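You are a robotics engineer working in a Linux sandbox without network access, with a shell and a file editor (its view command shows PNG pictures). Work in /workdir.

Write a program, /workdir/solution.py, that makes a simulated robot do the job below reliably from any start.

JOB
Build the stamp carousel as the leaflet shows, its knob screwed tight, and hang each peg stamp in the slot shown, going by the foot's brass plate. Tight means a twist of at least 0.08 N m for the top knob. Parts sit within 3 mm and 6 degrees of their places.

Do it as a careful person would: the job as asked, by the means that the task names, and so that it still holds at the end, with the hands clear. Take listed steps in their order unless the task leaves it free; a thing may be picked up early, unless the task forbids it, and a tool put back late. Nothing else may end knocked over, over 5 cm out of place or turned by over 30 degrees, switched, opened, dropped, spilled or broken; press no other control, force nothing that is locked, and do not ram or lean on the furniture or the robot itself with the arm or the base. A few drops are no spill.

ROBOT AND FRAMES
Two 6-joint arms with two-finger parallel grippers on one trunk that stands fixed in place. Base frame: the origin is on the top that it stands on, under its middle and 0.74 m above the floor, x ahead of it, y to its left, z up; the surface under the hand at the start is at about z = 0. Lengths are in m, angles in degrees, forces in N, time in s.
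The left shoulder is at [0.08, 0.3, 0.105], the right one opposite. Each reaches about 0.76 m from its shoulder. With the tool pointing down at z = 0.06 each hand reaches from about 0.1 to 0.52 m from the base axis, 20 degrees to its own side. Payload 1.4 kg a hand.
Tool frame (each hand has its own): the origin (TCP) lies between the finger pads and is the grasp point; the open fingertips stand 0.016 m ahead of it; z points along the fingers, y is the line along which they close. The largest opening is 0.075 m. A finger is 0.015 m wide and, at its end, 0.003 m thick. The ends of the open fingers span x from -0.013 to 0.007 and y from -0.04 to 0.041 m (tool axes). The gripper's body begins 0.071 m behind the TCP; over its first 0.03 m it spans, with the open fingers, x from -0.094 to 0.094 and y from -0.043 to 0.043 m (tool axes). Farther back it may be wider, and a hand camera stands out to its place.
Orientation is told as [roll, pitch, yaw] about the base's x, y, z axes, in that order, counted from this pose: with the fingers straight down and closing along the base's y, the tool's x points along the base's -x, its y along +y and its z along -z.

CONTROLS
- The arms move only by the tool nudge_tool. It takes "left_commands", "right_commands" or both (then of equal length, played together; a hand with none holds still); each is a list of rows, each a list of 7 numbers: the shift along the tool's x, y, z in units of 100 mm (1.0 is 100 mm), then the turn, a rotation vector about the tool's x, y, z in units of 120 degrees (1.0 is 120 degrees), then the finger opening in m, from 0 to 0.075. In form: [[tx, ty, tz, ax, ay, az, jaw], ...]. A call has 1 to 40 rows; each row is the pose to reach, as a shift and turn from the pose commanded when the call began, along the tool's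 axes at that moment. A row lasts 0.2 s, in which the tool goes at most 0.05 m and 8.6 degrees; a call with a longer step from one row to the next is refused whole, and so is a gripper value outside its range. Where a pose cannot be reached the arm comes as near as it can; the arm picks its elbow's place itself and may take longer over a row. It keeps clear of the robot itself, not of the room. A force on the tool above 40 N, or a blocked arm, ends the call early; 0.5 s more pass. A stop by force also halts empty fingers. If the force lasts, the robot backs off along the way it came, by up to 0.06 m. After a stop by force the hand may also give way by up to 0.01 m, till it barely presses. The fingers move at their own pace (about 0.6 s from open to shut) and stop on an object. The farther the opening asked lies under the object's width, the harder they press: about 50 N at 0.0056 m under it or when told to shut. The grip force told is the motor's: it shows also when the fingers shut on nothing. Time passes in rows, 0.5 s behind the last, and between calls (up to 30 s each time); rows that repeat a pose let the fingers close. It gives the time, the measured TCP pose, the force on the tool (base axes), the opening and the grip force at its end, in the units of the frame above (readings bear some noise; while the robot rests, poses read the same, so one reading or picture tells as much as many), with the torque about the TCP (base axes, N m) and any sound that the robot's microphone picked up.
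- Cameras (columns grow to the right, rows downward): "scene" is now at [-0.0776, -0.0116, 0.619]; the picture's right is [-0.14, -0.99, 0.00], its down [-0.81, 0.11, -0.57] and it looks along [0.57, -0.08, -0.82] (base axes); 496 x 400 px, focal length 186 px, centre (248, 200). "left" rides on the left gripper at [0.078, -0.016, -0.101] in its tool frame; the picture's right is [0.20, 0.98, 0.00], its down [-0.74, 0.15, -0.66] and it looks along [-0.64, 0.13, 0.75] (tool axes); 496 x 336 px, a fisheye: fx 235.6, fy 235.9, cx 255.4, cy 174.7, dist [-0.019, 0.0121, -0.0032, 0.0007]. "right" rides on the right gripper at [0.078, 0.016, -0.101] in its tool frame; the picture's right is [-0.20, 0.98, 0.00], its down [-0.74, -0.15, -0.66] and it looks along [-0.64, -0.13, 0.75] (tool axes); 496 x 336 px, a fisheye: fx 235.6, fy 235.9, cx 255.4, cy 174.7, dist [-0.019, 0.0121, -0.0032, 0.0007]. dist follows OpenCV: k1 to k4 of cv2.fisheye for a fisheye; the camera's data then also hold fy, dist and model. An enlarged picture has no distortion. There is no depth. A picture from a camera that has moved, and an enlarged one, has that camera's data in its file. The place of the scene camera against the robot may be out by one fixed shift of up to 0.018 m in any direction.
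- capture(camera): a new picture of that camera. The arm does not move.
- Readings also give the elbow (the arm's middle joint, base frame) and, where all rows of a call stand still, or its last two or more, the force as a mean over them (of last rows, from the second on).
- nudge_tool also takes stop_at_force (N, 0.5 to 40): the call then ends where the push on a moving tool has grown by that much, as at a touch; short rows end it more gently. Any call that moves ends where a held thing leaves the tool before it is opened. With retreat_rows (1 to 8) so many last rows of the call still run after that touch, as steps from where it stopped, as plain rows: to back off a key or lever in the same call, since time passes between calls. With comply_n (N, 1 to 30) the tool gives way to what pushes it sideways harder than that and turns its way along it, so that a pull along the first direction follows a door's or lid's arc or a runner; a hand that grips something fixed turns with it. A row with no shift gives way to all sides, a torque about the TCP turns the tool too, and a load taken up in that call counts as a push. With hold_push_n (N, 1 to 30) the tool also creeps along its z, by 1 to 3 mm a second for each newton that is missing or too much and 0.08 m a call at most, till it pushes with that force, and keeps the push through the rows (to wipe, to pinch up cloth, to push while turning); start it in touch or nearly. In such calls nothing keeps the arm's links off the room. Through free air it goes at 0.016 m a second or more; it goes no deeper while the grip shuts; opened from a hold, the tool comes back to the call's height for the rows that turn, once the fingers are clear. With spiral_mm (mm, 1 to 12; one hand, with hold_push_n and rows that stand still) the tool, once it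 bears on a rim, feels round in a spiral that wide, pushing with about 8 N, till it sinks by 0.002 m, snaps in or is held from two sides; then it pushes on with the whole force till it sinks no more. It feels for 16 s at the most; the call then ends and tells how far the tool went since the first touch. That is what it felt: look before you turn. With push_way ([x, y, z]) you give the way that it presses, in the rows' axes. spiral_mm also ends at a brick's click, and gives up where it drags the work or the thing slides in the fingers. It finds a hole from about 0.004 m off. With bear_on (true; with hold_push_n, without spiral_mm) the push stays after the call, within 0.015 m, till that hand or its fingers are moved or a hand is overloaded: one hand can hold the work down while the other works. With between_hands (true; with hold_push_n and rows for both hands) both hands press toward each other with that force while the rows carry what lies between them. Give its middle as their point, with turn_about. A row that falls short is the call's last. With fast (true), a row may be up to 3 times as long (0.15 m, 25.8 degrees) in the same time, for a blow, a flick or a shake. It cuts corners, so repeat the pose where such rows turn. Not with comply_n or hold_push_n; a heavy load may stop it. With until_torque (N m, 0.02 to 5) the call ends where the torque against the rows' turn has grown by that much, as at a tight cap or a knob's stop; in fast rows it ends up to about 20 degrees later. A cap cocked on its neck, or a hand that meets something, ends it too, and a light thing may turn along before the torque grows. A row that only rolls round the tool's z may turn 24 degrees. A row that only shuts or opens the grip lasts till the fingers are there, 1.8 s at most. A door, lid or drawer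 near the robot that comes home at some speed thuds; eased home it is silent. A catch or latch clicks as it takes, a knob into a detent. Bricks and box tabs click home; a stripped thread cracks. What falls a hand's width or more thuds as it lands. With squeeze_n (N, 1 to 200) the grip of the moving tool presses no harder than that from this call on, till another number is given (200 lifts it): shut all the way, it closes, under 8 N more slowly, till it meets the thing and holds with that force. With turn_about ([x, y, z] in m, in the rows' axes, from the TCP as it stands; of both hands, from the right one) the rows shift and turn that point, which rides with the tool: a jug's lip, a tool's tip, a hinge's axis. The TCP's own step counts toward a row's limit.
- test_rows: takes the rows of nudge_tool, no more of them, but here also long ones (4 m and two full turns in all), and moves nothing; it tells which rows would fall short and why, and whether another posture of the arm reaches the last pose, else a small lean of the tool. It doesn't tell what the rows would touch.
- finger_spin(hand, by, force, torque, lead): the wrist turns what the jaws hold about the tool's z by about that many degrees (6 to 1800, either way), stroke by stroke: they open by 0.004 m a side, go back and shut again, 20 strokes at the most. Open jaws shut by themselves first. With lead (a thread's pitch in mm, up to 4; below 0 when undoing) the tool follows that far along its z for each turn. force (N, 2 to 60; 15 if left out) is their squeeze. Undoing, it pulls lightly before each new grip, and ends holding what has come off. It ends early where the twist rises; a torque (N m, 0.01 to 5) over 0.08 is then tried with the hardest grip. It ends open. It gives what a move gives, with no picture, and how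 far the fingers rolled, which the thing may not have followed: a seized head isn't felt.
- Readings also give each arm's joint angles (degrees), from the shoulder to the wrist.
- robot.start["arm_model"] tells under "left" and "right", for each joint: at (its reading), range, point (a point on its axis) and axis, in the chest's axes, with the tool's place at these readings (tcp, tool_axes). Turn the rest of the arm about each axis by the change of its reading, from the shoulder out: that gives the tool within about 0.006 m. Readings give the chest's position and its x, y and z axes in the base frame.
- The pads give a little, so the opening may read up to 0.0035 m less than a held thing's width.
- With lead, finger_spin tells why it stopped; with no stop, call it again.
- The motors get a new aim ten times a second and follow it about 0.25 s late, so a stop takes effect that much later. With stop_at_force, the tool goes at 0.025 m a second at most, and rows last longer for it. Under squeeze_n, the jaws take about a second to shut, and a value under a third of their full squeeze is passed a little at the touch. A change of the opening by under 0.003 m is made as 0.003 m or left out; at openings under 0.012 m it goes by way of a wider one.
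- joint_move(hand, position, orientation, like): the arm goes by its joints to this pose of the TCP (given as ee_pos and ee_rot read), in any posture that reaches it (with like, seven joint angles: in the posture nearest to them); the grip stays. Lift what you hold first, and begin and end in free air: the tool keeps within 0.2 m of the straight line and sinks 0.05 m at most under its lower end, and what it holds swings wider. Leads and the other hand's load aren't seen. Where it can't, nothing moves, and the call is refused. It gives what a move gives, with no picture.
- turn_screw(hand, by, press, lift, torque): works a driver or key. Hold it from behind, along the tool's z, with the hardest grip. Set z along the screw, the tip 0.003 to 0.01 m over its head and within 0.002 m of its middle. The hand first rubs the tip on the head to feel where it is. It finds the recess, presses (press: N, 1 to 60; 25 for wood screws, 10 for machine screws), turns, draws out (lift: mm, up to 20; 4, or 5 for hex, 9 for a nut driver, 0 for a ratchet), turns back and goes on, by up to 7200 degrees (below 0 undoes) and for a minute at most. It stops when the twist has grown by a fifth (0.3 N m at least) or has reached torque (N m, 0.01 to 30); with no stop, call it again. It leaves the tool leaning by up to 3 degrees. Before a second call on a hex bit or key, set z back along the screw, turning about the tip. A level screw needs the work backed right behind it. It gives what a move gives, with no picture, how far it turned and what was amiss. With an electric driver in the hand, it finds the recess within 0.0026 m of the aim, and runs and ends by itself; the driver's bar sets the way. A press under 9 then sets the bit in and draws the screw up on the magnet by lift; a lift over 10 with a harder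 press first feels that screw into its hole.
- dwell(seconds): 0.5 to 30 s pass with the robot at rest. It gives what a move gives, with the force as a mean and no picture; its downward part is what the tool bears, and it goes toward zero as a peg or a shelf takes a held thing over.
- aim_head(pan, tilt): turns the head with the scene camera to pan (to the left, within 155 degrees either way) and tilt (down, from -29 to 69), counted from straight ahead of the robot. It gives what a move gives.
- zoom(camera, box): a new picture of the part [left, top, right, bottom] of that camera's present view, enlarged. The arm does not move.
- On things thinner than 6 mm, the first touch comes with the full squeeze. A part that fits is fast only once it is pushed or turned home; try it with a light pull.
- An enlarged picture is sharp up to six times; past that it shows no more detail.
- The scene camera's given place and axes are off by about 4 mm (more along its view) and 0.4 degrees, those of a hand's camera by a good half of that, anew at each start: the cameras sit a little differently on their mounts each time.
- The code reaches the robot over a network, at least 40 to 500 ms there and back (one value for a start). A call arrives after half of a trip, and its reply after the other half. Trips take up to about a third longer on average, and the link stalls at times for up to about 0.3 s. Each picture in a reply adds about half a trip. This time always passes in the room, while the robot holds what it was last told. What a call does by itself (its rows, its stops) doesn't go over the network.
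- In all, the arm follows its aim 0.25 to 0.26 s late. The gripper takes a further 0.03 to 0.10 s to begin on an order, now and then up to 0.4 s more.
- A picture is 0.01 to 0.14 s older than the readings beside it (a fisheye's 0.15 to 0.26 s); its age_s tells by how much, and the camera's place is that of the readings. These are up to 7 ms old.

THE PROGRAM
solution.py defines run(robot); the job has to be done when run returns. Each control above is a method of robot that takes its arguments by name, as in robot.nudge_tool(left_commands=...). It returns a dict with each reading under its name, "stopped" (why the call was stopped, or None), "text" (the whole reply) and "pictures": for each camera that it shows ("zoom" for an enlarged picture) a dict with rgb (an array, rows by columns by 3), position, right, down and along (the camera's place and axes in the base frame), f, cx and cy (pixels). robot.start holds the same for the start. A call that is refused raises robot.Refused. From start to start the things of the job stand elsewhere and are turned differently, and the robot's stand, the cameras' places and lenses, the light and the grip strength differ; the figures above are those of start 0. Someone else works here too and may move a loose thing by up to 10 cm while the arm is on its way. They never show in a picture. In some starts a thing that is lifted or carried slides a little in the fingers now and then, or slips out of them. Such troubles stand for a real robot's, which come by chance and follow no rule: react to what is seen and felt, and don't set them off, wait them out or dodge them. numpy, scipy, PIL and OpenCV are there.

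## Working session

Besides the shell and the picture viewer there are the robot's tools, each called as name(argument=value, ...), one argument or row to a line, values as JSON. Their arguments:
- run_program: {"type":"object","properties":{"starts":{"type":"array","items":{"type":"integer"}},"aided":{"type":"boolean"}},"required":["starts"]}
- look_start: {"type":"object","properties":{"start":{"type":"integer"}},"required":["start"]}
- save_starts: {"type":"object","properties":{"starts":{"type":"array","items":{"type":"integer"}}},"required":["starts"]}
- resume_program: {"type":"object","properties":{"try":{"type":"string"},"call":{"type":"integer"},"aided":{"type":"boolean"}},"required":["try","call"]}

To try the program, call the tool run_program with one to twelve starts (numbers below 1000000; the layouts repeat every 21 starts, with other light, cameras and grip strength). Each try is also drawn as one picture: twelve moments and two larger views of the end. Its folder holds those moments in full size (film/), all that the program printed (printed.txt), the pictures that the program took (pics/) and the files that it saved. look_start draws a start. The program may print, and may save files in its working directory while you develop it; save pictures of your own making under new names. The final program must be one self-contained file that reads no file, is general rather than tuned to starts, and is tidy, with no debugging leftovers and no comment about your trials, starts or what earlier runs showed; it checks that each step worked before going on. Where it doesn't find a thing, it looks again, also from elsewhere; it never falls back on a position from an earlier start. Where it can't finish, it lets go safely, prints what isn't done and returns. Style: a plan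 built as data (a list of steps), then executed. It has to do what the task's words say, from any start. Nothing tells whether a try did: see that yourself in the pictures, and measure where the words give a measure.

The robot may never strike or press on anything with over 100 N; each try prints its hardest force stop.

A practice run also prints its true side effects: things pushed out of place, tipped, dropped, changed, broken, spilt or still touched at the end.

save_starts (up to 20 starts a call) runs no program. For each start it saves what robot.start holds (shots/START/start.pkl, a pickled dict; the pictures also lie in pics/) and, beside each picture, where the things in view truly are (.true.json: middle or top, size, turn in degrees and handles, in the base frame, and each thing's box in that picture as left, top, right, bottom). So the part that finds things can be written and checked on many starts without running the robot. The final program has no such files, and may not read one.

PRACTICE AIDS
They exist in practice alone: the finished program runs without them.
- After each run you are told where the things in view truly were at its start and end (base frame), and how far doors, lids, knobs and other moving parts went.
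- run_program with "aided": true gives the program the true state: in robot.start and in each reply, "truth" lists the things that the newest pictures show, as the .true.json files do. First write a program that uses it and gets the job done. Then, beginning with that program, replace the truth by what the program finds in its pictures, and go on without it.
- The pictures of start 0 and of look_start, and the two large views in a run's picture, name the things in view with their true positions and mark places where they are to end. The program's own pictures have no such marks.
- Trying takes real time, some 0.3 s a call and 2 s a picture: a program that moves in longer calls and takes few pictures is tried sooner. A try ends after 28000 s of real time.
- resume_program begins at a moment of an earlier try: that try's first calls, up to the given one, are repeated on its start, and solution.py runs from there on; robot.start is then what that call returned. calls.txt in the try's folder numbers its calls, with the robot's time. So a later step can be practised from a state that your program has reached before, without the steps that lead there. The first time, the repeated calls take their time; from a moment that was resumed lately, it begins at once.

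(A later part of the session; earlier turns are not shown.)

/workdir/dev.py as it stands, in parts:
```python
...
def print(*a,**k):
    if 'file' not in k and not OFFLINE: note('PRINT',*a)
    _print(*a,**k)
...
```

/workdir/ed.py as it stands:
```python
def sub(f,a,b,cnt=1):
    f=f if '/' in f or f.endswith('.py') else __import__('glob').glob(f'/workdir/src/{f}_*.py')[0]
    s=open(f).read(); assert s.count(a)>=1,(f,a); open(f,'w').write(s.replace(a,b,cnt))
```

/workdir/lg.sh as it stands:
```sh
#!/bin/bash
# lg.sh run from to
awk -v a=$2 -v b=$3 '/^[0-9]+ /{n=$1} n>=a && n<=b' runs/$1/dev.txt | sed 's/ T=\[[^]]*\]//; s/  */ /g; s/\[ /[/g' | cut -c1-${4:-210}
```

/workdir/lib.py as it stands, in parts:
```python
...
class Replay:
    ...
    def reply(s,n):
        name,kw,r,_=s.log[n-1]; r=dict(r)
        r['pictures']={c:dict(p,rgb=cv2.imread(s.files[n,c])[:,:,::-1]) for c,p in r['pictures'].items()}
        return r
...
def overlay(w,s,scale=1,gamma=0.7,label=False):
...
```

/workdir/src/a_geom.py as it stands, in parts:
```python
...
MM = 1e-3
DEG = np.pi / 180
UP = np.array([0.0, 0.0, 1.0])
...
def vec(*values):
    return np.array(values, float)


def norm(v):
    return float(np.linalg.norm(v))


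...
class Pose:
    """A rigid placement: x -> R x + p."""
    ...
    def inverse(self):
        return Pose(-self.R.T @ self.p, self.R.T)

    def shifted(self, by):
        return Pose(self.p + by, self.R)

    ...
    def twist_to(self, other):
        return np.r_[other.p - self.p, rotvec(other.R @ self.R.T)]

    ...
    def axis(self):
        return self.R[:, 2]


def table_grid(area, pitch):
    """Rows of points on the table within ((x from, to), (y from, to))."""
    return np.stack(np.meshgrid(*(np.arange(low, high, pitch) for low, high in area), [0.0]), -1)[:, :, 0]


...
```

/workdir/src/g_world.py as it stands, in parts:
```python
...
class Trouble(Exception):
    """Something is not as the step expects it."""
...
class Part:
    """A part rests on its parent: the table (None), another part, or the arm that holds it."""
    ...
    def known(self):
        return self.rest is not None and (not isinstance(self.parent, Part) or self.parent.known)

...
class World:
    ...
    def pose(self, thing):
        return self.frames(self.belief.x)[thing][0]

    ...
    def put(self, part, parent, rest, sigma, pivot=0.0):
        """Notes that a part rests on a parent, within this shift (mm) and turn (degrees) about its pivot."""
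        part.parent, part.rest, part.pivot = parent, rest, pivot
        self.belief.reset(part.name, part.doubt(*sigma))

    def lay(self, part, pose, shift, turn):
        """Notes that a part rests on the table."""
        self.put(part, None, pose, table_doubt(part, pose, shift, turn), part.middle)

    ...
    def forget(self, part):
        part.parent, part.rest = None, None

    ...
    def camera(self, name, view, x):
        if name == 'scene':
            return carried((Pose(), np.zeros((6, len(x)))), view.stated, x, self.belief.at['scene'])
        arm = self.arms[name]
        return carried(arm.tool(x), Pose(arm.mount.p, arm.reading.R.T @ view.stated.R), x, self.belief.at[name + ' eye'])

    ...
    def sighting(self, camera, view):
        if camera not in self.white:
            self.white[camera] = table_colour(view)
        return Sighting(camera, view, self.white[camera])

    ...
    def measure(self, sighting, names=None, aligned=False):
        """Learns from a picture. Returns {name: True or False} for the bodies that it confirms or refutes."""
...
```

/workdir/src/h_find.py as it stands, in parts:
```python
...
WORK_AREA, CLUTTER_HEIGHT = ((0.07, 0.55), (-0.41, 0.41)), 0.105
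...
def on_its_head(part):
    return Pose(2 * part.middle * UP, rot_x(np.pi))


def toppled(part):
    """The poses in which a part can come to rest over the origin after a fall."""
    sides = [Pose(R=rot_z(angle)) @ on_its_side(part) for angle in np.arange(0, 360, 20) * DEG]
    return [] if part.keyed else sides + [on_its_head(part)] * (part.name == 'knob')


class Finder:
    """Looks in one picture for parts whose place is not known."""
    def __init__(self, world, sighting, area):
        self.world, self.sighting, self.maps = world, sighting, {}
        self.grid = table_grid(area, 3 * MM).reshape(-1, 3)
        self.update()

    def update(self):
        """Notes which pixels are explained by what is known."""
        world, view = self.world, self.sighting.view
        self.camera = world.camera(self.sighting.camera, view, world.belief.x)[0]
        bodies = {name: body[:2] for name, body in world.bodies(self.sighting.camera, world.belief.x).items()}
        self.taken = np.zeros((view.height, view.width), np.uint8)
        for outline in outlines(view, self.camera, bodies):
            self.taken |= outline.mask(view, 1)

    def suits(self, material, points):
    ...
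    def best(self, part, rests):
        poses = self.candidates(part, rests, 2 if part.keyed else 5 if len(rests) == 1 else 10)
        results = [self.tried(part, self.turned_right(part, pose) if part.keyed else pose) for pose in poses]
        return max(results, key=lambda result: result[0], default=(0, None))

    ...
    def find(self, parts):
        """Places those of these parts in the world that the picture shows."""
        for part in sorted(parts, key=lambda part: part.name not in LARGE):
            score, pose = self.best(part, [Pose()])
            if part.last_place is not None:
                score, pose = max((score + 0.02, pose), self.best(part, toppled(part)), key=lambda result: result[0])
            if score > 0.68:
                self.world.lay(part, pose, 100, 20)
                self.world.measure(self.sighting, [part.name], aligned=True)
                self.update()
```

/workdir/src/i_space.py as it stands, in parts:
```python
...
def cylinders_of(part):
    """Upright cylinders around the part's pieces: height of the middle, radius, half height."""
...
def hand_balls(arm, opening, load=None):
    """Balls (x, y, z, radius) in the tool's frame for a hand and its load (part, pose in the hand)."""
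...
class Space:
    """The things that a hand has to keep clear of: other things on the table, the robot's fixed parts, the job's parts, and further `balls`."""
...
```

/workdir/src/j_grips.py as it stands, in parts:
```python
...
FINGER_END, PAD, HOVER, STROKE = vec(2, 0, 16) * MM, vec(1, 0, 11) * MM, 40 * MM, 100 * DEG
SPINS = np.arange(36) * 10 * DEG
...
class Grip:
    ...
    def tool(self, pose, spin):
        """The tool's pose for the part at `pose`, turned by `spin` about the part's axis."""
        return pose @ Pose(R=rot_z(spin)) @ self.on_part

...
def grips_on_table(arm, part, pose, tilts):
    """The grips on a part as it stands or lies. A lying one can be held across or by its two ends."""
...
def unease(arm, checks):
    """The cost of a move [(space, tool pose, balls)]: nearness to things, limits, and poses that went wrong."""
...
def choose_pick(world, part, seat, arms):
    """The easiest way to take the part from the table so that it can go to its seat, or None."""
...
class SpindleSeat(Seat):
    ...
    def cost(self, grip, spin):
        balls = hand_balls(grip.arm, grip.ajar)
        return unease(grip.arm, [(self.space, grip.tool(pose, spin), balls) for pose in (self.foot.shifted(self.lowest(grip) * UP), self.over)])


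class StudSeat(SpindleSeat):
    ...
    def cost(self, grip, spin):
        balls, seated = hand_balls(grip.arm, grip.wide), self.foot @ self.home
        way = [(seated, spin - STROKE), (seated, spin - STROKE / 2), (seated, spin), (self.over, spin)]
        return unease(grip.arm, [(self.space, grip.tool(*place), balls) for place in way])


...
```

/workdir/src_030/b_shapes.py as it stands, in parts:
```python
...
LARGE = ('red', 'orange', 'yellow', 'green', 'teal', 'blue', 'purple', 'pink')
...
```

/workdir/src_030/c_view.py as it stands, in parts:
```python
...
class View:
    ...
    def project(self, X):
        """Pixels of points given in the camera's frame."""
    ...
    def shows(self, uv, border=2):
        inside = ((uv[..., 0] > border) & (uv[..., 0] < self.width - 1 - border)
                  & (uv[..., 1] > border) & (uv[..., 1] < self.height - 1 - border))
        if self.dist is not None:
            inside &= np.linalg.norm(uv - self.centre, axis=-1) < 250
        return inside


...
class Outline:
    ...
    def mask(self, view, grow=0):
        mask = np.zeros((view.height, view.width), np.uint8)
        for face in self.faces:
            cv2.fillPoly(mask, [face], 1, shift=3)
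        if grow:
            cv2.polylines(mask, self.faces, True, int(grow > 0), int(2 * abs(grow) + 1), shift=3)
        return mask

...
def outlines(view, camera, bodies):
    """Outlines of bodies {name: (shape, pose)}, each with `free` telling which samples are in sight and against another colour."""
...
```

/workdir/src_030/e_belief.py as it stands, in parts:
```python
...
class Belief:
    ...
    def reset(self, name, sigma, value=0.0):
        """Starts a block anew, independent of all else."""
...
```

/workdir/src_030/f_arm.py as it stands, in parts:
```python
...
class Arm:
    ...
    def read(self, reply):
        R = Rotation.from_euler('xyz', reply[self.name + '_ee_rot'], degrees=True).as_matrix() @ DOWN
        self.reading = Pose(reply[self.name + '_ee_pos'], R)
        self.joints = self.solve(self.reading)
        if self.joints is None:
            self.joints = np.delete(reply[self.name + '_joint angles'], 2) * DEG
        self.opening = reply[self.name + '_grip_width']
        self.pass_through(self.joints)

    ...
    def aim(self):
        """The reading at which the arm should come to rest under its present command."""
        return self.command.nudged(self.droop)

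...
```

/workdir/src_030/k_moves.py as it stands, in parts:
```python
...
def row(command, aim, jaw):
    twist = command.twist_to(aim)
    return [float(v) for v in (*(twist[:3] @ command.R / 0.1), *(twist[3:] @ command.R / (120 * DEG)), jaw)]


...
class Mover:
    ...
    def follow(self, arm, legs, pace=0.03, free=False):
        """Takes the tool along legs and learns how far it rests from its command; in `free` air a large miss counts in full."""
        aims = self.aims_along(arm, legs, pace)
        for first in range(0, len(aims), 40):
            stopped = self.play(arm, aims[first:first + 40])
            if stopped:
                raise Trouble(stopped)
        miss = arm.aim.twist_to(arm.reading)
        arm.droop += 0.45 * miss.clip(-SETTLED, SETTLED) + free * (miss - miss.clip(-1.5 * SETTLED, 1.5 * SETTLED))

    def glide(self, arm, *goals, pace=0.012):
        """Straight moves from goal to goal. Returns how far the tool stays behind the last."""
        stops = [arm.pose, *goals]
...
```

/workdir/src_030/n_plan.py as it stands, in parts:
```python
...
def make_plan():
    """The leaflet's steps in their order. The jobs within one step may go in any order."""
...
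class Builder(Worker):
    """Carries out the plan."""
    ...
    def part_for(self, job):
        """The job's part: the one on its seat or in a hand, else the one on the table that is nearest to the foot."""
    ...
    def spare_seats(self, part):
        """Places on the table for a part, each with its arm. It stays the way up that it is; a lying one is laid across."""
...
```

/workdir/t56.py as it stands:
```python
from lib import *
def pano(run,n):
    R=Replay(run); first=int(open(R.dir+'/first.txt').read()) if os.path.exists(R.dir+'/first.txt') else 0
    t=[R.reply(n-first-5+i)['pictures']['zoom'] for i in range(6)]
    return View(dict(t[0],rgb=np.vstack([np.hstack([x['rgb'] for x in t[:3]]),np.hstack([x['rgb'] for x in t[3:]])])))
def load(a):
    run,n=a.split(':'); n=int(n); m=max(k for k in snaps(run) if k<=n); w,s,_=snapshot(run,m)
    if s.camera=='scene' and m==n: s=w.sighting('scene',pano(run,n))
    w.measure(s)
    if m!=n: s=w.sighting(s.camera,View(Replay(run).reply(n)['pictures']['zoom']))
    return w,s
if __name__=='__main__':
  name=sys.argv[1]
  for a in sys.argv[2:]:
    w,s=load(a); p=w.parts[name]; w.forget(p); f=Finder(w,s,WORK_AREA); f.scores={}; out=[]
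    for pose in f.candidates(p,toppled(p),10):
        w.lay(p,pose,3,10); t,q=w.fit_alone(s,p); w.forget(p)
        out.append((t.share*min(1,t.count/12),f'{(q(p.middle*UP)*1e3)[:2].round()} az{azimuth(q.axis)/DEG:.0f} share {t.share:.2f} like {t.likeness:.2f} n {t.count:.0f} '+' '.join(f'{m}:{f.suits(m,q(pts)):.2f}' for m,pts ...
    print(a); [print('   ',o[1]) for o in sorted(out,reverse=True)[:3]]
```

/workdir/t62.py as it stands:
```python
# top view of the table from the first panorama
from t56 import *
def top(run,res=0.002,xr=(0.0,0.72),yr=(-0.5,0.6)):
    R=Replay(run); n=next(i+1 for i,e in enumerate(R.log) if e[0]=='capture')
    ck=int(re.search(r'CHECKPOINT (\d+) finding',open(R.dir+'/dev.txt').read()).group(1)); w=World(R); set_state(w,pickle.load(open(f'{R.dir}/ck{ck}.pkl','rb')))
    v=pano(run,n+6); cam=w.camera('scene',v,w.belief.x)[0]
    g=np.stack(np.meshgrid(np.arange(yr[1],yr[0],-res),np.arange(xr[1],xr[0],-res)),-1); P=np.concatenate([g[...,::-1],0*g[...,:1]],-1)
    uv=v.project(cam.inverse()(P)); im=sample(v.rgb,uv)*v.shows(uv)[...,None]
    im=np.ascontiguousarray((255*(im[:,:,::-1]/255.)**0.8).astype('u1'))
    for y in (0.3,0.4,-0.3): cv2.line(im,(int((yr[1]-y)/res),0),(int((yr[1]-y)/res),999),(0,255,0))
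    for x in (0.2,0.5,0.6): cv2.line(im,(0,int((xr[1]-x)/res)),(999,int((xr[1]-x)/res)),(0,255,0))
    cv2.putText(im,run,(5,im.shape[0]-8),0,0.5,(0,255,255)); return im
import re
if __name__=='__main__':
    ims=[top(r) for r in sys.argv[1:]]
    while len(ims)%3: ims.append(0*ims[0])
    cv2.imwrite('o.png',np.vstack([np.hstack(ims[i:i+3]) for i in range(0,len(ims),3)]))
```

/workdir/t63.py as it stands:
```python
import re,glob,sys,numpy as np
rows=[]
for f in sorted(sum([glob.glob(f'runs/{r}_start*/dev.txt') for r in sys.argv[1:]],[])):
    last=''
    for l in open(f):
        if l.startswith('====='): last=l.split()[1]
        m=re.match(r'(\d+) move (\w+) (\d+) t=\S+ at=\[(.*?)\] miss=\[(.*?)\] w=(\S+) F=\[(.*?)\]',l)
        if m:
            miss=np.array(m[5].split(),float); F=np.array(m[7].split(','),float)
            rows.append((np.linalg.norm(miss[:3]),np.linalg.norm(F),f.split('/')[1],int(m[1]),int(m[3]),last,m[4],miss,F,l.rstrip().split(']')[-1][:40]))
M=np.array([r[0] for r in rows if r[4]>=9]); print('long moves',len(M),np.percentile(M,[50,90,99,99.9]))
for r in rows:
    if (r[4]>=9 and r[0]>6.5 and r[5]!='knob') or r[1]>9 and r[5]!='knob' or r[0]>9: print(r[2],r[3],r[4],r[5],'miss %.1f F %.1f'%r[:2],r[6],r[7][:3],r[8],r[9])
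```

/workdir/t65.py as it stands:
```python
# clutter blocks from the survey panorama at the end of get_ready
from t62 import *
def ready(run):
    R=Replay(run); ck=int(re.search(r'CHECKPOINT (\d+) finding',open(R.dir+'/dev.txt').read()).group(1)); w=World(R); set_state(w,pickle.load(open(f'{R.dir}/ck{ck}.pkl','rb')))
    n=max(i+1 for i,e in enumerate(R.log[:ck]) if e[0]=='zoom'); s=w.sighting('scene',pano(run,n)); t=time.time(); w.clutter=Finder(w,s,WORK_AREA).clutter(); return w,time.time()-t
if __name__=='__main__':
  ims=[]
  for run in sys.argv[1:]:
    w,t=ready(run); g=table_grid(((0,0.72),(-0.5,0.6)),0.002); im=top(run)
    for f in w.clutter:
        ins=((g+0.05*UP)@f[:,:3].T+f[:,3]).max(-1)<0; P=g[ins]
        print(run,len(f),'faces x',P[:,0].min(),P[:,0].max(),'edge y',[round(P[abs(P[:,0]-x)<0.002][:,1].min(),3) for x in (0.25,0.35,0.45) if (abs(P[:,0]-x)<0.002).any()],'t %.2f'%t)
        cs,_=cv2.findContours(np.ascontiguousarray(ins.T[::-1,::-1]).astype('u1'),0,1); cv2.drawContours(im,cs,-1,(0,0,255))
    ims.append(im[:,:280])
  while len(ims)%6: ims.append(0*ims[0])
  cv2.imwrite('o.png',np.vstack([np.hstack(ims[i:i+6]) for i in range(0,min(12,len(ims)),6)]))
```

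View /workdir/o.png

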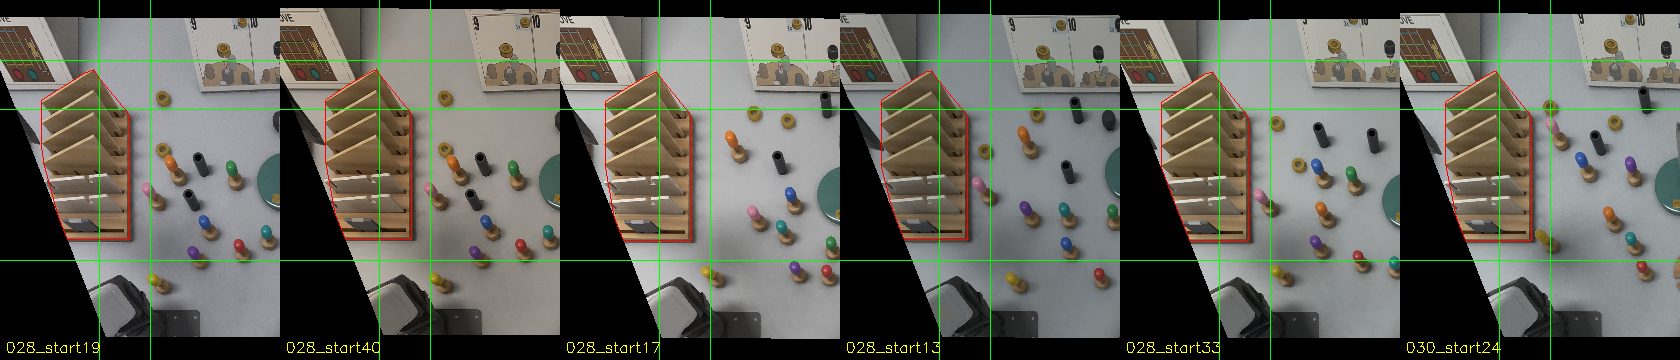

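```bash
cd /workdir && cat > t67.py <<'EOF'
from t65 import *
for run in sys.argv[1:]:
    w,_=ready(run); k=Builder(w)
    for step in make_plan()[:4]:
        for job in step:
            part=k.part_for(job)
            if part.name!='yellow': s=job.seat(w,part); w.put(part,s.parent,s.home,np.zeros(6))
            else: J=job
    p=w.parts['yellow']; cl=w.clutter
    for w.clutter in (cl,[]):
        seat=J.seat(w,p); pk=choose_pick(w,p,seat,k.arms); print(run,len(w.clutter),w.pose(p).p*1e3,pk and (pk.cost,pk.crowding,pk.spin/DEG,pk.grip.on_part.axis))
        sp=Space(w,[p]); pose=w.pose(p)
        for arm in k.arms:
          for grip in grips_on_table(arm,p,pose,seat.tilts):
            spread=hand_balls(arm,grip.wide)
            c=np.array([unease(arm,[(sp,grip.tool(pose,s).shifted(up*UP),spread) for up in (0,0.012,0.025,grip.hover)]) for s in SPINS])
            if c.min()<np.inf: print('   ',arm.name,'%.0f'%(np.arcsin(grip.on_part.axis[0])/DEG),{int(round(s/DEG)):round(x) for s,x in zip(SPINS,c) if x<np.inf},'seat %.0f'%min(seat.cost(grip,s) for s in seat.spins))
        for arm,s in k.spare_seats(p):
            pk=choose_pick(w,p,s,[arm]); print('  spare',arm.name,s.home.p,pk and (round(pk.cost),round(pk.crowding)))
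EOF
python3 t67.py 028_start40 028_start19
```

```text
028_start40 1 [146.19 269.66   0.  ] None
    left -4 {10: 13} seat inf
  spare left [0.14 0.07 0.  ] (18, 13)
  spare left [0.39 0.23 0.  ] (18, 13)
  spare left [0.36 0.27 0.  ] (18, 13)
  spare right [ 0.38 -0.28  0.  ] None
  spare right [ 0.41 -0.24  0.  ] None
  spare right [ 0.38 -0.2   0.  ] None
028_start40 0 [146.19 269.66   0.  ] (np.float64(29.316147849148923), np.float64(10.513670890700041), np.float64(10.0), array([-0.24,  0.  , -0.97]))
    left -4 {10: 8} seat inf
    left -14 {10: 11, 20: 13, 30: 28} seat 14
    left -24 {10: 11, 20: 17, 30: 33, 40: 51} seat inf
  spare left [0.14 0.07 0.  ] (14, 8)
  spare left [0.39 0.23 0.  ] (14, 8)
  spare left [0.36 0.27 0.  ] (14, 8)
  spare right [ 0.38 -0.28  0.  ] None
  spare right [ 0.41 -0.24  0.  ] None
  spare right [ 0.38 -0.2   0.  ] None
028_start19 1 [144.92 272.59   0.  ] (np.float64(38.93690000312857), np.float64(20.361877749894145), np.float64(10.0), array([-0.24,  0.  , -0.97]))
    left -4 {10: 15} seat inf
    left -14 {10: 20} seat 14
  spare left [0.14 0.07 0.  ] (21, 15)
  spare left [0.39 0.23 0.  ] (21, 15)
  spare left [0.35 0.28 0.  ] (21, 15)
  spare right [ 0.38 -0.28  0.  ] None
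  spare right [ 0.41 -0.24  0.  ] None
  spare right [ 0.38 -0.2   0.  ] None
028_start19 0 [144.92 272.59   0.  ] (np.float64(30.342561533068707), np.float64(11.767539279834287), np.float64(10.0), array([-0.24,  0.  , -0.97]))
    left -4 {10: 10} seat inf
    left -14 {10: 12, 20: 12, 30: 28} seat 14
    left -24 {10: 12, 20: 17, 30: 33, 40: 51} seat inf
  spare left [0.14 0.07 0.  ] (15, 10)
  spare left [0.39 0.23 0.  ] (15, 10)
  spare left [0.35 0.28 0.  ] (15, 10)
  spare right [ 0.38 -0.28  0.  ] None
  spare right [ 0.41 -0.24  0.  ] None
  spare right [ 0.38 -0.2   0.  ] None
```

```bash
cd /workdir && python3 t63.py 028 030 | cut -c1-170 | head -70; ./lg.sh 030_start24 434 450 190
```

```text
long moves 3090 [  1.40712473   2.96816442   6.60752755 151.2833599 ]
028_start13 242 12 red miss 106.7 F 1.3 197.3  45.8 118.9 [ 79.6 -70.8   5.7] [ 0.2 -1.3  0.2]  stopped in row 5 (right hand): the held
028_start13 264 11 red miss 21.4 F 0.9 176.5  12.9 117.1 [  1.2 -20.1  -7.3] [-0.3  0.6  0.6] 
028_start13 282 22 red miss 80.5 F 0.5 241.6 163.9  84.7 [69.5 22.2 34.1] [-0.4  0.2  0.2]  stopped in row 7 (left hand): the held 
028_start13 341 18 pink miss 8.4 F 0.7  227.2 -358.2  252.2 [-7.9 -1.2 -2.7] [-0.2  0.2  0.6] 
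028_start13 350 16 pink miss 250.2 F 1.0 318.7 291.9 129.9 [ -49.7 -245.   -10.7] [-0.1  0.5  0.9]  stopped in row 4 (left hand): the held 
028_start13 372 25 pink miss 11.0 F 1.1 179.9 129.7 157.7 [10.3  2.5  3.1] [-0.6 -0.9  0. ] 
028_start13 402 26 yellow miss 7.9 F 1.1 413.1 -80.1 125.7 [-5.4 -5.2 -2.6] [ 1.   0.1 -0.4] 
028_start13 417 18 yellow miss 8.2 F 0.7  226.3 -359.5  250.9 [-7.9 -0.4 -2.1] [-0.2 -0.5  0.5] 
028_start13 498 13 white miss 7.1 F 1.5  183.4 -225.9   87.7 [-3.7  6.  -1. ] [1.1 0.9 0.4] 
028_start13 506 14 white miss 7.7 F 1.8 291.9  18.6 173.6 [ 5.8 -5.   0.4] [-0.8 -1.4 -0.8] 
028_start13 520 14 brown miss 8.1 F 0.5  261.6 -269.6   89.9 [-6.9  3.2 -2.8] [0.4 0.1 0.2] 
028_start13 527 23 brown miss 9.3 F 3.2 359.5  80.8 171.1 [ 7.6 -3.3  4.2] [1.9 1.8 1.8] 
028_start13 541 23 grey miss 7.4 F 0.9  204.  -271.2   89.8 [-6.1  3.  -2.9] [ 0.6  0.6 -0.3] 
028_start13 550 18 grey miss 8.4 F 4.1 426.8  12.9 170.3 [ 6.1 -4.1  4. ] [-2.8 -2.7 -1.2] 
028_start13 565 19 grey miss 10.5 F 1.0  227.  -363.5  255.7 [-7.5  3.5 -6.4] [ 0.2 -0.8  0.5] 
028_start13 572 5 collar2 miss 20.3 F 19.3 422.3 313.5  28.6 [-15.   -6.8 -11.8] [-4.6 -2.9 18.5] 
028_start13 573 6 collar2 miss 20.1 F 18.3 422.9 313.6  28.8 [-15.2  -6.3 -11.6] [-4.4 -1.6 17.7] 
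028_start13 574 6 collar2 miss 19.9 F 18.5 422.6 312.3  28.9 [-15.   -6.  -11.6] [-4.5 -2.8 17.7] 
028_start13 575 6 collar2 miss 20.1 F 18.8 423.  312.4  28.7 [-15.3  -6.2 -11.4] [-2.3 -2.8 18.4] 
028_start13 576 9 collar2 miss 22.0 F 20.7 424.5 314.1  26.6 [-16.9  -6.8 -12.4] [-5.3 -1.9 19.9] 
028_start17 205 17 pink miss 6.9 F 1.4  219.8 -361.7  257.1 [-0.1  2.2 -6.5] [0.6 1.3 0.1] 
028_start33 341 15 white miss 83.7 F 1.3 274.4 -39.2 180.7 [-33.7  76.4  -5.8] [-1.2 -0.3  0.4] 
028_start34 445 5 collar2 miss 21.8 F 19.8 420.1 313.   30.4 [-15.   -8.1 -13.6] [-6.2 -1.9 18.7] 
028_start34 446 6 collar2 miss 21.3 F 20.7 420.2 313.3  29.8 [-14.9  -8.5 -12.6] [-5.8 -2.2 19.8] 
028_start34 447 6 collar2 miss 21.2 F 19.3 420.4 312.3  30.1 [-15.   -7.6 -12.9] [-4.8 -4.2 18.2] 
028_start34 448 6 collar2 miss 21.0 F 20.0 420.6 313.   29.1 [-15.3  -8.2 -11.8] [-5.7 -2.3 19. ] 
028_start34 449 9 collar2 miss 22.4 F 21.0 421.8 312.7  26.8 [-16.4  -8.5 -12.6] [-6.1 -3.  19.9] 
028_start38 78 15 sleeve1 miss 137.4 F 0.4 386.6 162.2 177.5 [ -58.4 -121.8   25.2] [ 0.4  0.  -0.1] 
030_start24 435 16 collar1 miss 35.6 F 20.0 514.1 310.2 101.8 [-20.9 -14.1 -25.1] [-6.4  0.  19. ] 
030_start24 437 15 collar1 miss 31.7 F 1.6 473.2 284.5  55.6 [19.1 11.1 22.8] [-1.6 -0.1  0.3] 
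030_start24 442 9 collar1 miss 7.8 F 1.5 485.2 276.5  74.4 [7.7 0.8 1.1] [-0.4 -0.1  1.4] 
030_start24 447 16 collar1 miss 6.6 F 1.0 227.  360.3 248.9 [-6.5 -0.5  1. ] [ 0.3 -0.9  0.1] 
030_start24 456 7 collar1 miss 16.0 F 28.3 513.7 286.6  49.5 [ -4.   -0.9 -15.5] [-2.3  2.8 28.1] 
030_start24 468 7 collar1 miss 10.0 F 25.7 513.8 288.8  43.8 [-0.4 -1.9 -9.8] [-5.1 -0.5 25.2] 
030_start24 478 17 collar1 miss 13.4 F 6.1 525.  281.8  84.5 [-10.2  -0.9  -8.7] [1.2 0.5 6. ] 
030_start24 480 8 collar1 miss 33.6 F 30.3 535.3 288.3  59.5 [-20.7  -7.5 -25.4] [-7.8 -1.1 29.3] 
030_start24 482 9 collar1 miss 6.6 F 1.8 511.5 281.   70.2 [3.4 0.1 5.6] [1.6 0.5 0.7] 
030_start24 483 17 collar1 miss 14.3 F 0.7 210.  359.3 239.7 [ 9.8  0.7 10.4] [-0.6 -0.2 -0.3] 
030_start25 296 14 sleeve2 miss 183.9 F 3.1 500.1 -23.6 191.9 [-175.5   54.3    9.4] [-1.9 -0.8 -2.3]  stopped in row 5 (right hand): the held
030_start29 49 23 knob miss 201.0 F 3.1 295.3 -13.2 192.3 [-157.5   68.4 -104.4] [-0.7  2.5 -1.7] 
030_start29 459 26 yellow miss 7.6 F 0.9 146.2 154.8  91.2 [7.1 2.  1.8] [0.5 0.8 0.1] 
030_start37 268 11 pink miss 152.6 F 1.3 235.4 206.5 122.5 [   3.3 -152.6   -1. ] [ 0.4 -0.8 -1. ]  stopped in row 4 (left hand): the held 
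030_start37 304 10 pink miss 36.7 F 0.5 247.   49.8 119.7 [ 14.1  -1.5 -33.8] [ 0.  -0.2  0.5] 
030_start39 209 12 orange miss 6.6 F 0.8 369.  224.   95.2 [ 5.   3.6 -2.3] [0.  0.1 0.8] 
435 move left 16 t=782.8 at=[514.1 310.2 101.8] miss=[-20.9 -14.1 -25.1 -4. 6.9 -0.9] w=40.9 F=[-6.4, 0.0, 19.0] 
436 see left full n=5 low=collar1:0.33/17! dtool=[0. 0. 0. 0. 0. 0.]
find left collar1:1.00@[492.3 295.3 0. ][0. 0. 1.]
PRINT the upper collar: collar1 not found in its place
437 move left 15 t=790.0 at=[473.2 284.5 55.6] miss=[19.1 11.1 22.8 3.1 -6.1 0.7] w=74.8 F=[-1.6, -0.1, 0.3] 
438 see left full n=5 low=collar1:0.22/21! dtool=[0. 0. 0. 0. 0. 0.]
find left collar1:0.96@[497.4 283.3 0. ][0. 0. 1.]
PRINT the upper collar: collar1 not found in its place
439 move left 12 t=796.4 at=[462.9 255.3 75.6] miss=[3.9 2.3 3. 0.8 -1.1 0.1] w=74.8 F=[1.7, -0.1, 0.6] 
440 see left full n=22 low= dtool=[-0.3 0.1 0. 0. 0. 0. ]
find left collar1:0.99@[498. 283.5 0. ][0. 0. 1.]
===== collar1 left tilt 38 spin 50 cost 6.1/1.4 at [498. 283.5 0. ] out [0. 0. 0.]
442 move left 9 t=801.2 at=[485.2 276.5 74.4] miss=[7.7 0.8 1.1 0.4 -1.8 0.3] w=41.3 F=[-0.4, -0.1, 1.4] 
443 see left full n=21 low= dtool=[-1. 0.5 0. 0.1 0.1 0. ]
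444 move left 7 t=803.8 at=[496.3 275.3 34. ] miss=[-2.4 1.4 -0.2 0. -0.2 0.3] w=41.3 F=[-0.5, 0.1, 0.1] 
445 see left zoom n=11 low=collar1:0.15/72 dtool=[0. 0. 0. 0. 0. 0.]
PRINT the upper collar: collar1 is not under the hand
446 move left 8 t=806.7 at=[497.7 275.6 74. ] miss=[-4.1 1.1 1.8 0.3 0.7 -0.2] w=41.3 F=[0.0, 0.4, -1.3] 
447 move left 16 t=810.7 at=[227. 360.3 248.9] miss=[-6.5 -0.5 1. -0. 0.6 -0.4] w=41.3 F=[0.3, -0.9, 0.1] 
```

```bash
cd /workdir && cat ed.py build.py && python3 - <<'EOF'
from ed import sub
sub('f',"""        self.opening = reply[self.name + '_grip_width']
""","""        self.opening, self.force = reply[self.name + '_grip_width'], norm(reply[self.name + '_wrist_force'])
""")
sub('k',"""        miss = arm.aim.twist_to(arm.reading)
        arm.droop""","""        miss = arm.aim.twist_to(arm.reading)
        if norm(miss[:3]) > 12 * MM and arm.force > 12:
            arm.way_back = arm.way_back or [arm.pose.shifted(HOVER * UP)]
            raise Trouble('the hand has met something')
        arm.droop""")
EOF
grep -n "CHECKPOINT\|PRINT\|^find" runs/030_start29/dev.txt | head -30 | cut -c1-150;  grep -n "CHECKPOINT\|PRINT\|^find" runs/030_start25/dev.txt | tail -40 | cut -c1-150
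```

```text
def sub(f,a,b,cnt=1):
    f=f if '/' in f or f.endswith('.py') else __import__('glob').glob(f'/workdir/src/{f}_*.py')[0]
    s=open(f).read(); assert s.count(a)>=1,(f,a); open(f,'w').write(s.replace(a,b,cnt))
import sys,glob
src=[open(f).read().strip('\n') for f in sorted(glob.glob('/workdir/src/*.py'))]
extra=[open(f).read() for f in sys.argv[1:]]
open('/workdir/solution.py','w').write('\n\n\n'.join(src+extra)+'\n')
3:find scene foot:0.88 lwheel:1.00 swheel:0.98 red:1.00 orange:1.00 yellow:0.99 green:0.98 teal:1.00 blue:0.98 purple:1.00 pink:1.00 brown:0.90 black:
38:CHECKPOINT 39 finding the parts
49:PRINT making room: knob has slipped out of the fingers
54:find scene knob:0.59
57:find left knob:0.26
60:find left knob:0.25
63:find left knob:0.00
66:find left knob:0.23
69:find left knob:0.19
73:find right knob:0.31
76:find right knob:0.32
79:find right knob:0.00
82:find right knob:0.13
85:find right knob:0.19
87:PRINT making room: a part is not found
89:find scene knob:0.55
92:find left knob:0.23
95:find left knob:0.25
98:find left knob:0.00
101:find left knob:0.35
104:find left knob:0.10
108:find right knob:0.31
111:find right knob:0.35
114:find right knob:0.00
117:find right knob:0.01
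120:find right knob:0.23
122:PRINT making room: a part is not found
124:find scene knob:0.56
127:find left knob:0.20
130:find left knob:0.24
472:find right sleeve2:0.27
474:PRINT the upper sleeve: a part is not found
476:find scene sleeve2:0.54
479:find left sleeve2:0.51
482:find left sleeve2:0.55
485:find left sleeve2:0.00
488:find left sleeve2:0.47
491:find left sleeve2:0.29
495:find right sleeve2:0.47
498:find right sleeve2:0.55
501:find right sleeve2:0.00
504:find right sleeve2:0.65
507:find right sleeve2:0.29
509:PRINT the upper sleeve: a part is not found
511:find scene sleeve2:0.52
514:find left sleeve2:0.50
517:find left sleeve2:0.61
520:find left sleeve2:0.00
523:find left sleeve2:0.64
526:find left sleeve2:0.29
530:find right sleeve2:0.45
533:find right sleeve2:0.61
536:find right sleeve2:0.00
539:find right sleeve2:0.47
542:find right sleeve2:0.37
544:PRINT the upper sleeve: a part is not found
546:CHECKPOINT 481 the upper sleeve
548:find scene sleeve2:0.51
551:find left sleeve2:0.53
554:find left sleeve2:0.53
557:find left sleeve2:0.09
560:find left sleeve2:0.52
563:find left sleeve2:0.29
567:find right sleeve2:0.50
570:find right sleeve2:0.37
573:find right sleeve2:0.08
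576:find right sleeve2:0.44
579:find right sleeve2:0.34
582:CHECKPOINT 510 clearing the hands
583:PRINT Not done: the upper sleeve, the small wheel, the small white stamp, the small black stamp, the small grey stamp, the small brown stamp, the 
```

```bash
cd /workdir && cat slips.py; python3 slips.py 2>&1 | cut -c1-200 | tail -40
```

```text
import glob,re,sys,json,numpy as np,pickle
for d in sorted(sum((glob.glob(f'runs/{a}_start*') for a in sys.argv[1:]),[])):
    L=open(d+'/dev.txt').read().split('\n')
    for i,l in enumerate(L):
        if 'has slipped' in l:
            name=l.split(': ')[1].split()[0]; mv=L[i-1]; at=re.search(r'at=\[(.*?)\]',mv).group(1).split()
            k=max(j for j in range(i) if L[j].startswith('=====')); frm=re.search(r'at \[(.*?)\]',L[k]).group(1).split()
            nm=sum(' move ' in x for x in L[k:i]); ww=[j for j in range(k,i) if ' move ' in L[j] and float(re.search(r'w=([\d.]+)',L[j]).group(1))<28.5]
            land=next((re.search(name+r':([\d.]+)@\[(.*?)\]\[(.*?)\]',x) for x in L[i:] if x.startswith('find') and re.search(name+r':[\d.]+@',x)),None)
            print(d[5:],name,'from',frm[:2],'move',len(ww),mv.split()[3],'slip at',at,'->',land and (land.group(1),land.group(2).split()[:2],land.group(3).split()[2]))
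```

```bash
cd /workdir && python3 slips.py 020 024 025 028 029 030 2>&1 | cut -c1-200 | tail -40
```

```text
020_start1 knob from ['442.', '23.1'] move 3 22 slip at ['422.8', '67.1', '81.9'] -> ('0.93', ['474.4', '82.6'], '1.')
020_start2 purple from ['158.4', '127.3'] move 3 9 slip at ['248.7', '103.4', '123.4'] -> ('0.85', ['143.7', '138.7'], '-0.1')
025_start11 yellow from ['198.2', '253.'] move 3 24 slip at ['286.7', '113.3', '233.9'] -> ('0.91', ['480.9', '51.1'], '-0.1')
025_start11 yellow from ['479.9', '51.1'] move 3 27 slip at ['178.', '-72.', '162.9'] -> ('0.99', ['212.5', '-219.3'], '-0.1')
025_start17 lwheel from ['425.8', '-178.4'] move 3 18 slip at ['423.6', '-183.5', '177.3'] -> ('1.00', ['431.5', '-175.9'], '1.')
025_start19 lwheel from ['425.', '-196.2'] move 3 21 slip at ['417.9', '-196.8', '187.6'] -> ('1.00', ['430.9', '-194.5'], '1.')
028_start13 red from ['155.5', '76.7'] move 3 12 slip at ['197.3', '45.8', '118.9'] -> ('0.95', ['157.7', '99.'], '-0.1')
028_start13 red from ['157.8', '98.6'] move 3 11 slip at ['176.5', '12.9', '117.1'] -> ('0.99', ['242.8', '159.1'], '-0.1')
028_start13 red from ['242.8', '159.1'] move 3 22 slip at ['241.6', '163.9', '84.7'] -> ('0.97', ['282.7', '135.'], '-0.1')
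028_start13 red from ['282.7', '135.'] move 2 6 slip at ['285.8', '131.8', '64.6'] -> ('0.97', ['270.2', '110.8'], '-0.1')
028_start13 pink from ['321.3', '299.9'] move 3 16 slip at ['318.7', '291.9', '129.9'] -> ('0.96', ['296.4', '277.9'], '-0.1')
028_start19 pink from ['310.9', '282.5'] move 2 6 slip at ['308.4', '283.8', '92.9'] -> ('0.95', ['291.5', '281.2'], '-0.1')
028_start33 white from ['271.4', '-230.5'] move 3 15 slip at ['274.4', '-39.2', '180.7'] -> ('0.77', ['317.', '-86.'], '-0.1')
028_start38 sleeve1 from ['386.3', '162.6'] move 3 15 slip at ['386.6', '162.2', '177.5'] -> ('0.98', ['368.8', '98.3'], '0.')
030_start25 sleeve2 from ['506.5', '-21.3'] move 3 14 slip at ['500.1', '-23.6', '191.9'] -> ('0.69', ['267.3', '71.1'], '0.')
030_start26 black from ['344.4', '-309.4'] move 3 6 slip at ['340.2', '-309.7', '86.7'] -> ('1.00', ['343.7', '-309.5'], '1.')
030_start29 knob from ['464.1', '5.8'] move 3 23 slip at ['295.3', '-13.2', '192.3'] -> None
030_start31 collar1 from ['430.6', '241.7'] move 2 6 slip at ['424.8', '240.9', '54.'] -> ('1.00', ['431.4', '241.5'], '1.')
030_start37 pink from ['207.1', '252.8'] move 3 11 slip at ['235.4', '206.5', '122.5'] -> ('0.93', ['255.3', '256.6'], '-0.1')
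```

```bash
cd /workdir && python3 - <<'EOF'
from ed import sub
sub('h','''        self.grid = table_grid(area, 3 * MM).reshape(-1, 3)
        self.update()

    def update(self):
        """Notes which pixels are explained by what is known."""
        world, view = self.world, self.sighting.view
        self.camera = world.camera(self.sighting.camera, view, world.belief.x)[0]
        bodies = {name: body[:2] for name, body in world.bodies(self.sighting.camera, world.belief.x).items()}
        self.taken = np.zeros((view.height, view.width), np.uint8)
        for outline in outlines(view, self.camera, bodies):
            self.taken |= outline.mask(view, 1)
''','''        self.area = table_grid(area, 3 * MM).reshape(-1, 3)
        self.search_on(None)

    def search_on(self, support):
        """Turns the search to the table (None) or to a part's disc, and notes which pixels are explained by what is known."""
        world, view = self.world, self.sighting.view
        self.camera, self.grid = world.camera(self.sighting.camera, view, world.belief.x)[0], self.area
        if support:
            (middle, radius, half), place = cylinders_of(support)[0], world.pose(support).p
            self.grid = self.area[np.linalg.norm((self.area - place)[:, :2], axis=1) < radius] + (place[2] + middle + half) * UP
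        bodies = {name: body[:2] for name, body in world.bodies(self.sighting.camera, world.belief.x).items()}
        self.taken = np.zeros((view.height, view.width), np.uint8)
        for outline in sorted(outlines(view, self.camera, bodies), key=lambda o: self.camera(o.pose(o.piece.centre))[2]):
            if outline.piece.kind != 'mark':
                self.taken[outline.mask(view, 1) > 0] = not support or outline.piece is not support.shape[0]
''')
sub('h','''        """Places those of these parts in the world that the picture shows."""
        for part in sorted(parts, key=lambda part: part.name not in LARGE):
            score, pose = self.best(part, [Pose()])
            if part.last_place is not None:
                score, pose = max((score + 0.02, pose), self.best(part, toppled(part)), key=lambda result: result[0])
            if score > 0.68:
                self.world.lay(part, pose, 100, 20)
                self.world.measure(self.sighting, [part.name], aligned=True)
                self.update()''','''        """Places those of these parts in the world that the picture shows. One that got lost may lie toppled, and on a disc."""
        for part in sorted(parts, key=lambda part: part.name not in LARGE):
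            fallen, results = part.last_place is not None and not part.keyed, []
            for support in [None] + [disc for disc in self.world.parts.values() if fallen and disc.keyed and disc.known and not disc.held]:
                self.search_on(support)
                for rests, bias in (([Pose()], 0.02), (toppled(part), 0))[:1 + fallen]:
                    score, pose = self.best(part, rests)
                    results.append((score + bias - 0.05 * bool(support), pose))
            score, pose = max(results, key=lambda result: result[0])
            if score > 0.69:
                self.world.lay(part, pose, 100, 20)
                self.world.measure(self.sighting, [part.name], aligned=True)''')
sub('h',"    return [] if part.keyed else sides + [on_its_head(part)]","    return sides + [on_its_head(part)]")
EOF
cat t58.py t59.py; ./lg.sh 030_start29 48 60 150
```

```text
# regression: initial finding in the first panorama of real runs
from t56 import *
import re
for run in sys.argv[1:]:
    R=Replay(run); w=World(R); k=Builder(w); n=next(i+1 for i,e in enumerate(R.log) if e[0]=='capture'); R.n=n-1
    for a in k.arms: a.read(R.log[n-2][2])
    w.capture('scene'); s=w.panorama(); f=Finder(w,s,WORK_AREA); f.find(w.unknown())
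    old=dict(re.findall(r'(\w+):([\d.]+)',open(R.dir+'/dev.txt').read().split('\n')[2]))
    ck=int(re.search(r'CHECKPOINT (\d+) finding',open(R.dir+'/dev.txt').read()).group(1)); v=World(R); set_state(v,pickle.load(open(f'{R.dir}/ck{ck}.pkl','rb')))
    far=[n for n,p in w.parts.items() if not p.known or min(norm(w.pose(p).p-v.pose(q).p) for q in v.parts.values() if q.known and q.name[:5]==n[:5])>0.03]
    print(run,' '.join(f'{n}:{old.get(n)}->{x:.2f}' for n,x in f.scores.items() if x<0.85 or abs(x-float(old.get(n,0)))>0.08),'BAD' if far else '',far or '',flush=True)
# regression: held / just hung white stamp, against what the run logged
from lib import *
import re
for run in sys.argv[1:]:
    T=open(f'runs/{run}/dev.txt').read(); out=[]
    for m in re.finditer(r'^(\d+) see \w+ zoom.*held white ([\d.]+)/(\d+).*onfoot=\[(.*?)\]',T,re.M):
        w,s,names=snapshot(run,int(m.group(1))); v=w.measure(s,names); p=w.parts['white']; t=w.tallies['white']
        d=(w.pose(w.foot).inverse()@w.pose(p)).p*1e3-vec(*map(float,m.group(4).split())); out.append(f'{m.group(2)}->{t.share:.2f} d{norm(d):.1f}')
    print(run,' | '.join(out),flush=True)
49 move left 23 t=80.5 at=[295.3 -13.2 192.3] miss=[-157.5 68.4 -104.4 0.1 -0.3 -12.3] w=0.0 F=[-0.7, 2.5, -1.7] stopped in row 11 (left hand): the he
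PRINT making room: knob has slipped out of the fingers
50 move left 3 t=83.5 at=[295.4 -13.1 192.3] miss=[-0.3 0.1 -0.3 0.1 0. 0. ] w=9.9 F=[0.1, 0.7, -0.3] 
51 move left 8 t=85.7 at=[294.4 -12.9 233. ] miss=[0.3 -0.8 -0.7 0.2 0.1 0. ] w=9.9 F=[-1.5, 0.9, -0.8] 
52 move left 17 t=89.7 at=[222.1 359.1 249.9] miss=[-2. 0.8 0.2 -0.3 0. -0.1] w=9.9 F=[0.2, -0.4, 0.5] 
58 see scene zoom n=1041 low=
find scene knob:0.59
59 move left 10 t=96.6 at=[240. 219.2 190.3] miss=[0. 0.8 -0.3 0.3 0.1 0.2] w=75.0 F=[-1.2, 0.1, -0.4] 
60 see left full n=289 low= dtool=[0.2 0.4 0.7 -0.2 -0.1 0.2]
find left knob:0.26
```

```bash
cd /workdir && python3 - <<'EOF'
from ed import sub
sub('h',"score > 0.69","score > 0.7")
EOF
cat > t68.py <<'EOF'
# perched finder: true case and ghosts (false positives)
from t56 import *
def scores(w,s,p):
    f=Finder(w,s,WORK_AREA); f.scores={}; out={}
    for sup in [None]+[d for d in w.parts.values() if d.keyed and d.known and not d.held]:
        f.search_on(sup); out[sup.name if sup else 'table']=max(f.best(p,[Pose()]),f.best(p,toppled(p)),key=lambda r:r[0])
    return out
def ghost(w,name):
    g=Part(name); g.name=name+'_g'; w.parts[g.name]=g; w.belief.reset(g.name,np.zeros(6)); g.last_place=vec(0.3,0,0); return g
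if __name__=='__main__':
  if sys.argv[1]=='true':
    for a in sys.argv[3:]:
        w,s=load(a); t=time.time(); o=scores(w,s,w.parts[sys.argv[2]])
        print(a,s.camera,'%.1fs'%(time.time()-t),{k:(round(v[0],2),v[1] and (v[1].p*1e3).round().tolist(),v[1] and round(v[1].axis[2],1)) for k,v in o.items()})
  else:
    for a in sys.argv[2:]:
        w,s=load(a); out=[]
        for name in ('collar1','sleeve1','knob','green','teal','yellow','orange','white','black','grey','brown'):
            o=scores(w,s,ghost(w,name)); out+=[f'{name}/{k}:{v[0]:.2f}' for k,v in o.items() if v[0]>0.5]
        print(a,s.camera,' '.join(out),flush=True)
EOF
python3 t68.py true knob 030_start29:58 030_start29:60 030_start29:62 030_start29:64 030_start29:66 030_start29:68 030_start29:71 030_start29:73 030_start29:77; grep -h "see scene" runs/030_start25/dev.txt runs/030_start37/dev.txt runs/028_start13/dev.txt| cut -c1-60 | head -30
```

```text
030_start29:58 scene 4.8s {'table': (np.float64(0.59), [145.0, 324.0, 13.0], np.float64(0.0)), 'foot': (np.float64(0.97), [346.0, -16.0, 12.0], np.float64(1.0)), 'lwheel': (0, None, None), 'swheel': (0, None, None)}
030_start29:60 left 3.9s {'table': (np.float64(0.26), [96.0, -188.0, 13.0], np.float64(0.0)), 'foot': (0, None, None), 'lwheel': (0, None, None), 'swheel': (0, None, None)}
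030_start29:62 left 5.2s {'table': (np.float64(0.25), [88.0, -195.0, 13.0], np.float64(0.0)), 'foot': (np.float64(0.48), [342.0, -2.0, 25.0], np.float64(0.0)), 'lwheel': (0, None, None), 'swheel': (0, None, None)}
030_start29:64 left 1.8s {'table': (0, None, None), 'foot': (0, None, None), 'lwheel': (0, None, None), 'swheel': (0, None, None)}
030_start29:66 left 6.6s {'table': (np.float64(0.26), [259.0, -155.0, 13.0], np.float64(0.0)), 'foot': (np.float64(0.93), [334.0, -11.0, 25.0], np.float64(0.0)), 'lwheel': (0, None, None), 'swheel': (np.float64(0.09), [239.0, -70.0, 17.0], np.float64(0.0))}
030_start29:68 left 5.2s {'table': (np.float64(0.19), [68.0, -192.0, 13.0], np.float64(0.0)), 'foot': (np.float64(0.45), [334.0, -10.0, 25.0], np.float64(0.0)), 'lwheel': (0, None, None), 'swheel': (np.float64(0.03), [176.0, -9.0, 17.0], np.float64(0.0))}
030_start29:71 right 5.1s {'table': (np.float64(0.31), [77.0, 190.0, 13.0], np.float64(0.0)), 'foot': (np.float64(0.34), [338.0, -31.0, 25.0], np.float64(0.0)), 'lwheel': (0, None, None), 'swheel': (0, None, None)}
030_start29:73 right 5.8s {'table': (np.float64(0.36), [63.0, 184.0, 13.0], np.float64(0.0)), 'foot': (np.float64(0.8), [347.0, -13.0, 36.0], np.float64(-1.0)), 'lwheel': (0, None, None), 'swheel': (0, None, None)}
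030_start29:77 right 5.0s {'table': (np.float64(0.13), [270.0, -172.0, 24.0], np.float64(-1.0)), 'foot': (np.float64(0.93), [334.0, -11.0, 25.0], np.float64(0.0)), 'lwheel': (0, None, None), 'swheel': (0, None, None)}
38 see scene zoom n=1049 low=
286 see scene zoom n=439 low=
305 see scene zoom n=635 low=
333 see scene zoom n=636 low=
346 see scene zoom n=632 low=
374 see scene zoom n=637 low=
402 see scene zoom n=637 low=
430 see scene zoom n=628 low=
458 see scene zoom n=634 low=
487 see scene zoom n=631 low=
38 see scene zoom n=1024 low=
277 see scene zoom n=650 low=
336 see scene zoom n=404 low=
475 see scene zoom n=373 low=
622 see scene zoom n=357 low=
38 see scene zoom n=1076 low=
251 see scene zoom n=722 low=
273 see scene zoom n=730 low=
291 see scene zoom n=727 low=
308 see scene zoom n=730 low=
359 see scene zoom n=690 low=
418 see scene zoom n=435 low=
566 see scene zoom n=418 low=
717 see scene zoom n=407 low=
```

```bash
cd /workdir && cat > t69.py <<'EOF'
from t68 import *
ims=[]
for a in sys.argv[2:]:
    w,s=load(a); p=w.parts[sys.argv[1]]; f=Finder(w,s,WORK_AREA); f.scores={}; f.search_on(w.foot); row=[]
    for rests in ([Pose()],toppled(p)):
        sc,pose=f.best(p,rests); im=overlay(w,s,3)
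        if pose: w.lay(p,pose,0,0); im=overlay(w,s,3); w.forget(p)
        c=(s.view.project(f.camera.inverse()(vec(0.345,-0.015,0.02)))*3).astype(int); im=cv2.copyMakeBorder(im,200,200,200,200,0)[c[1]:c[1]+400,c[0]:c[0]+400]
        cv2.putText(im,f'{a} {sc:.2f}',(5,20),0,0.6,(0,255,255)); row.append(im)
    ims.append(np.vstack(row))
cv2.imwrite('o.png',np.hstack(ims))
EOF
python3 t69.py knob 030_start29:58 030_start29:66 030_start29:73 030_start29:77
```

```text
(no output)
```

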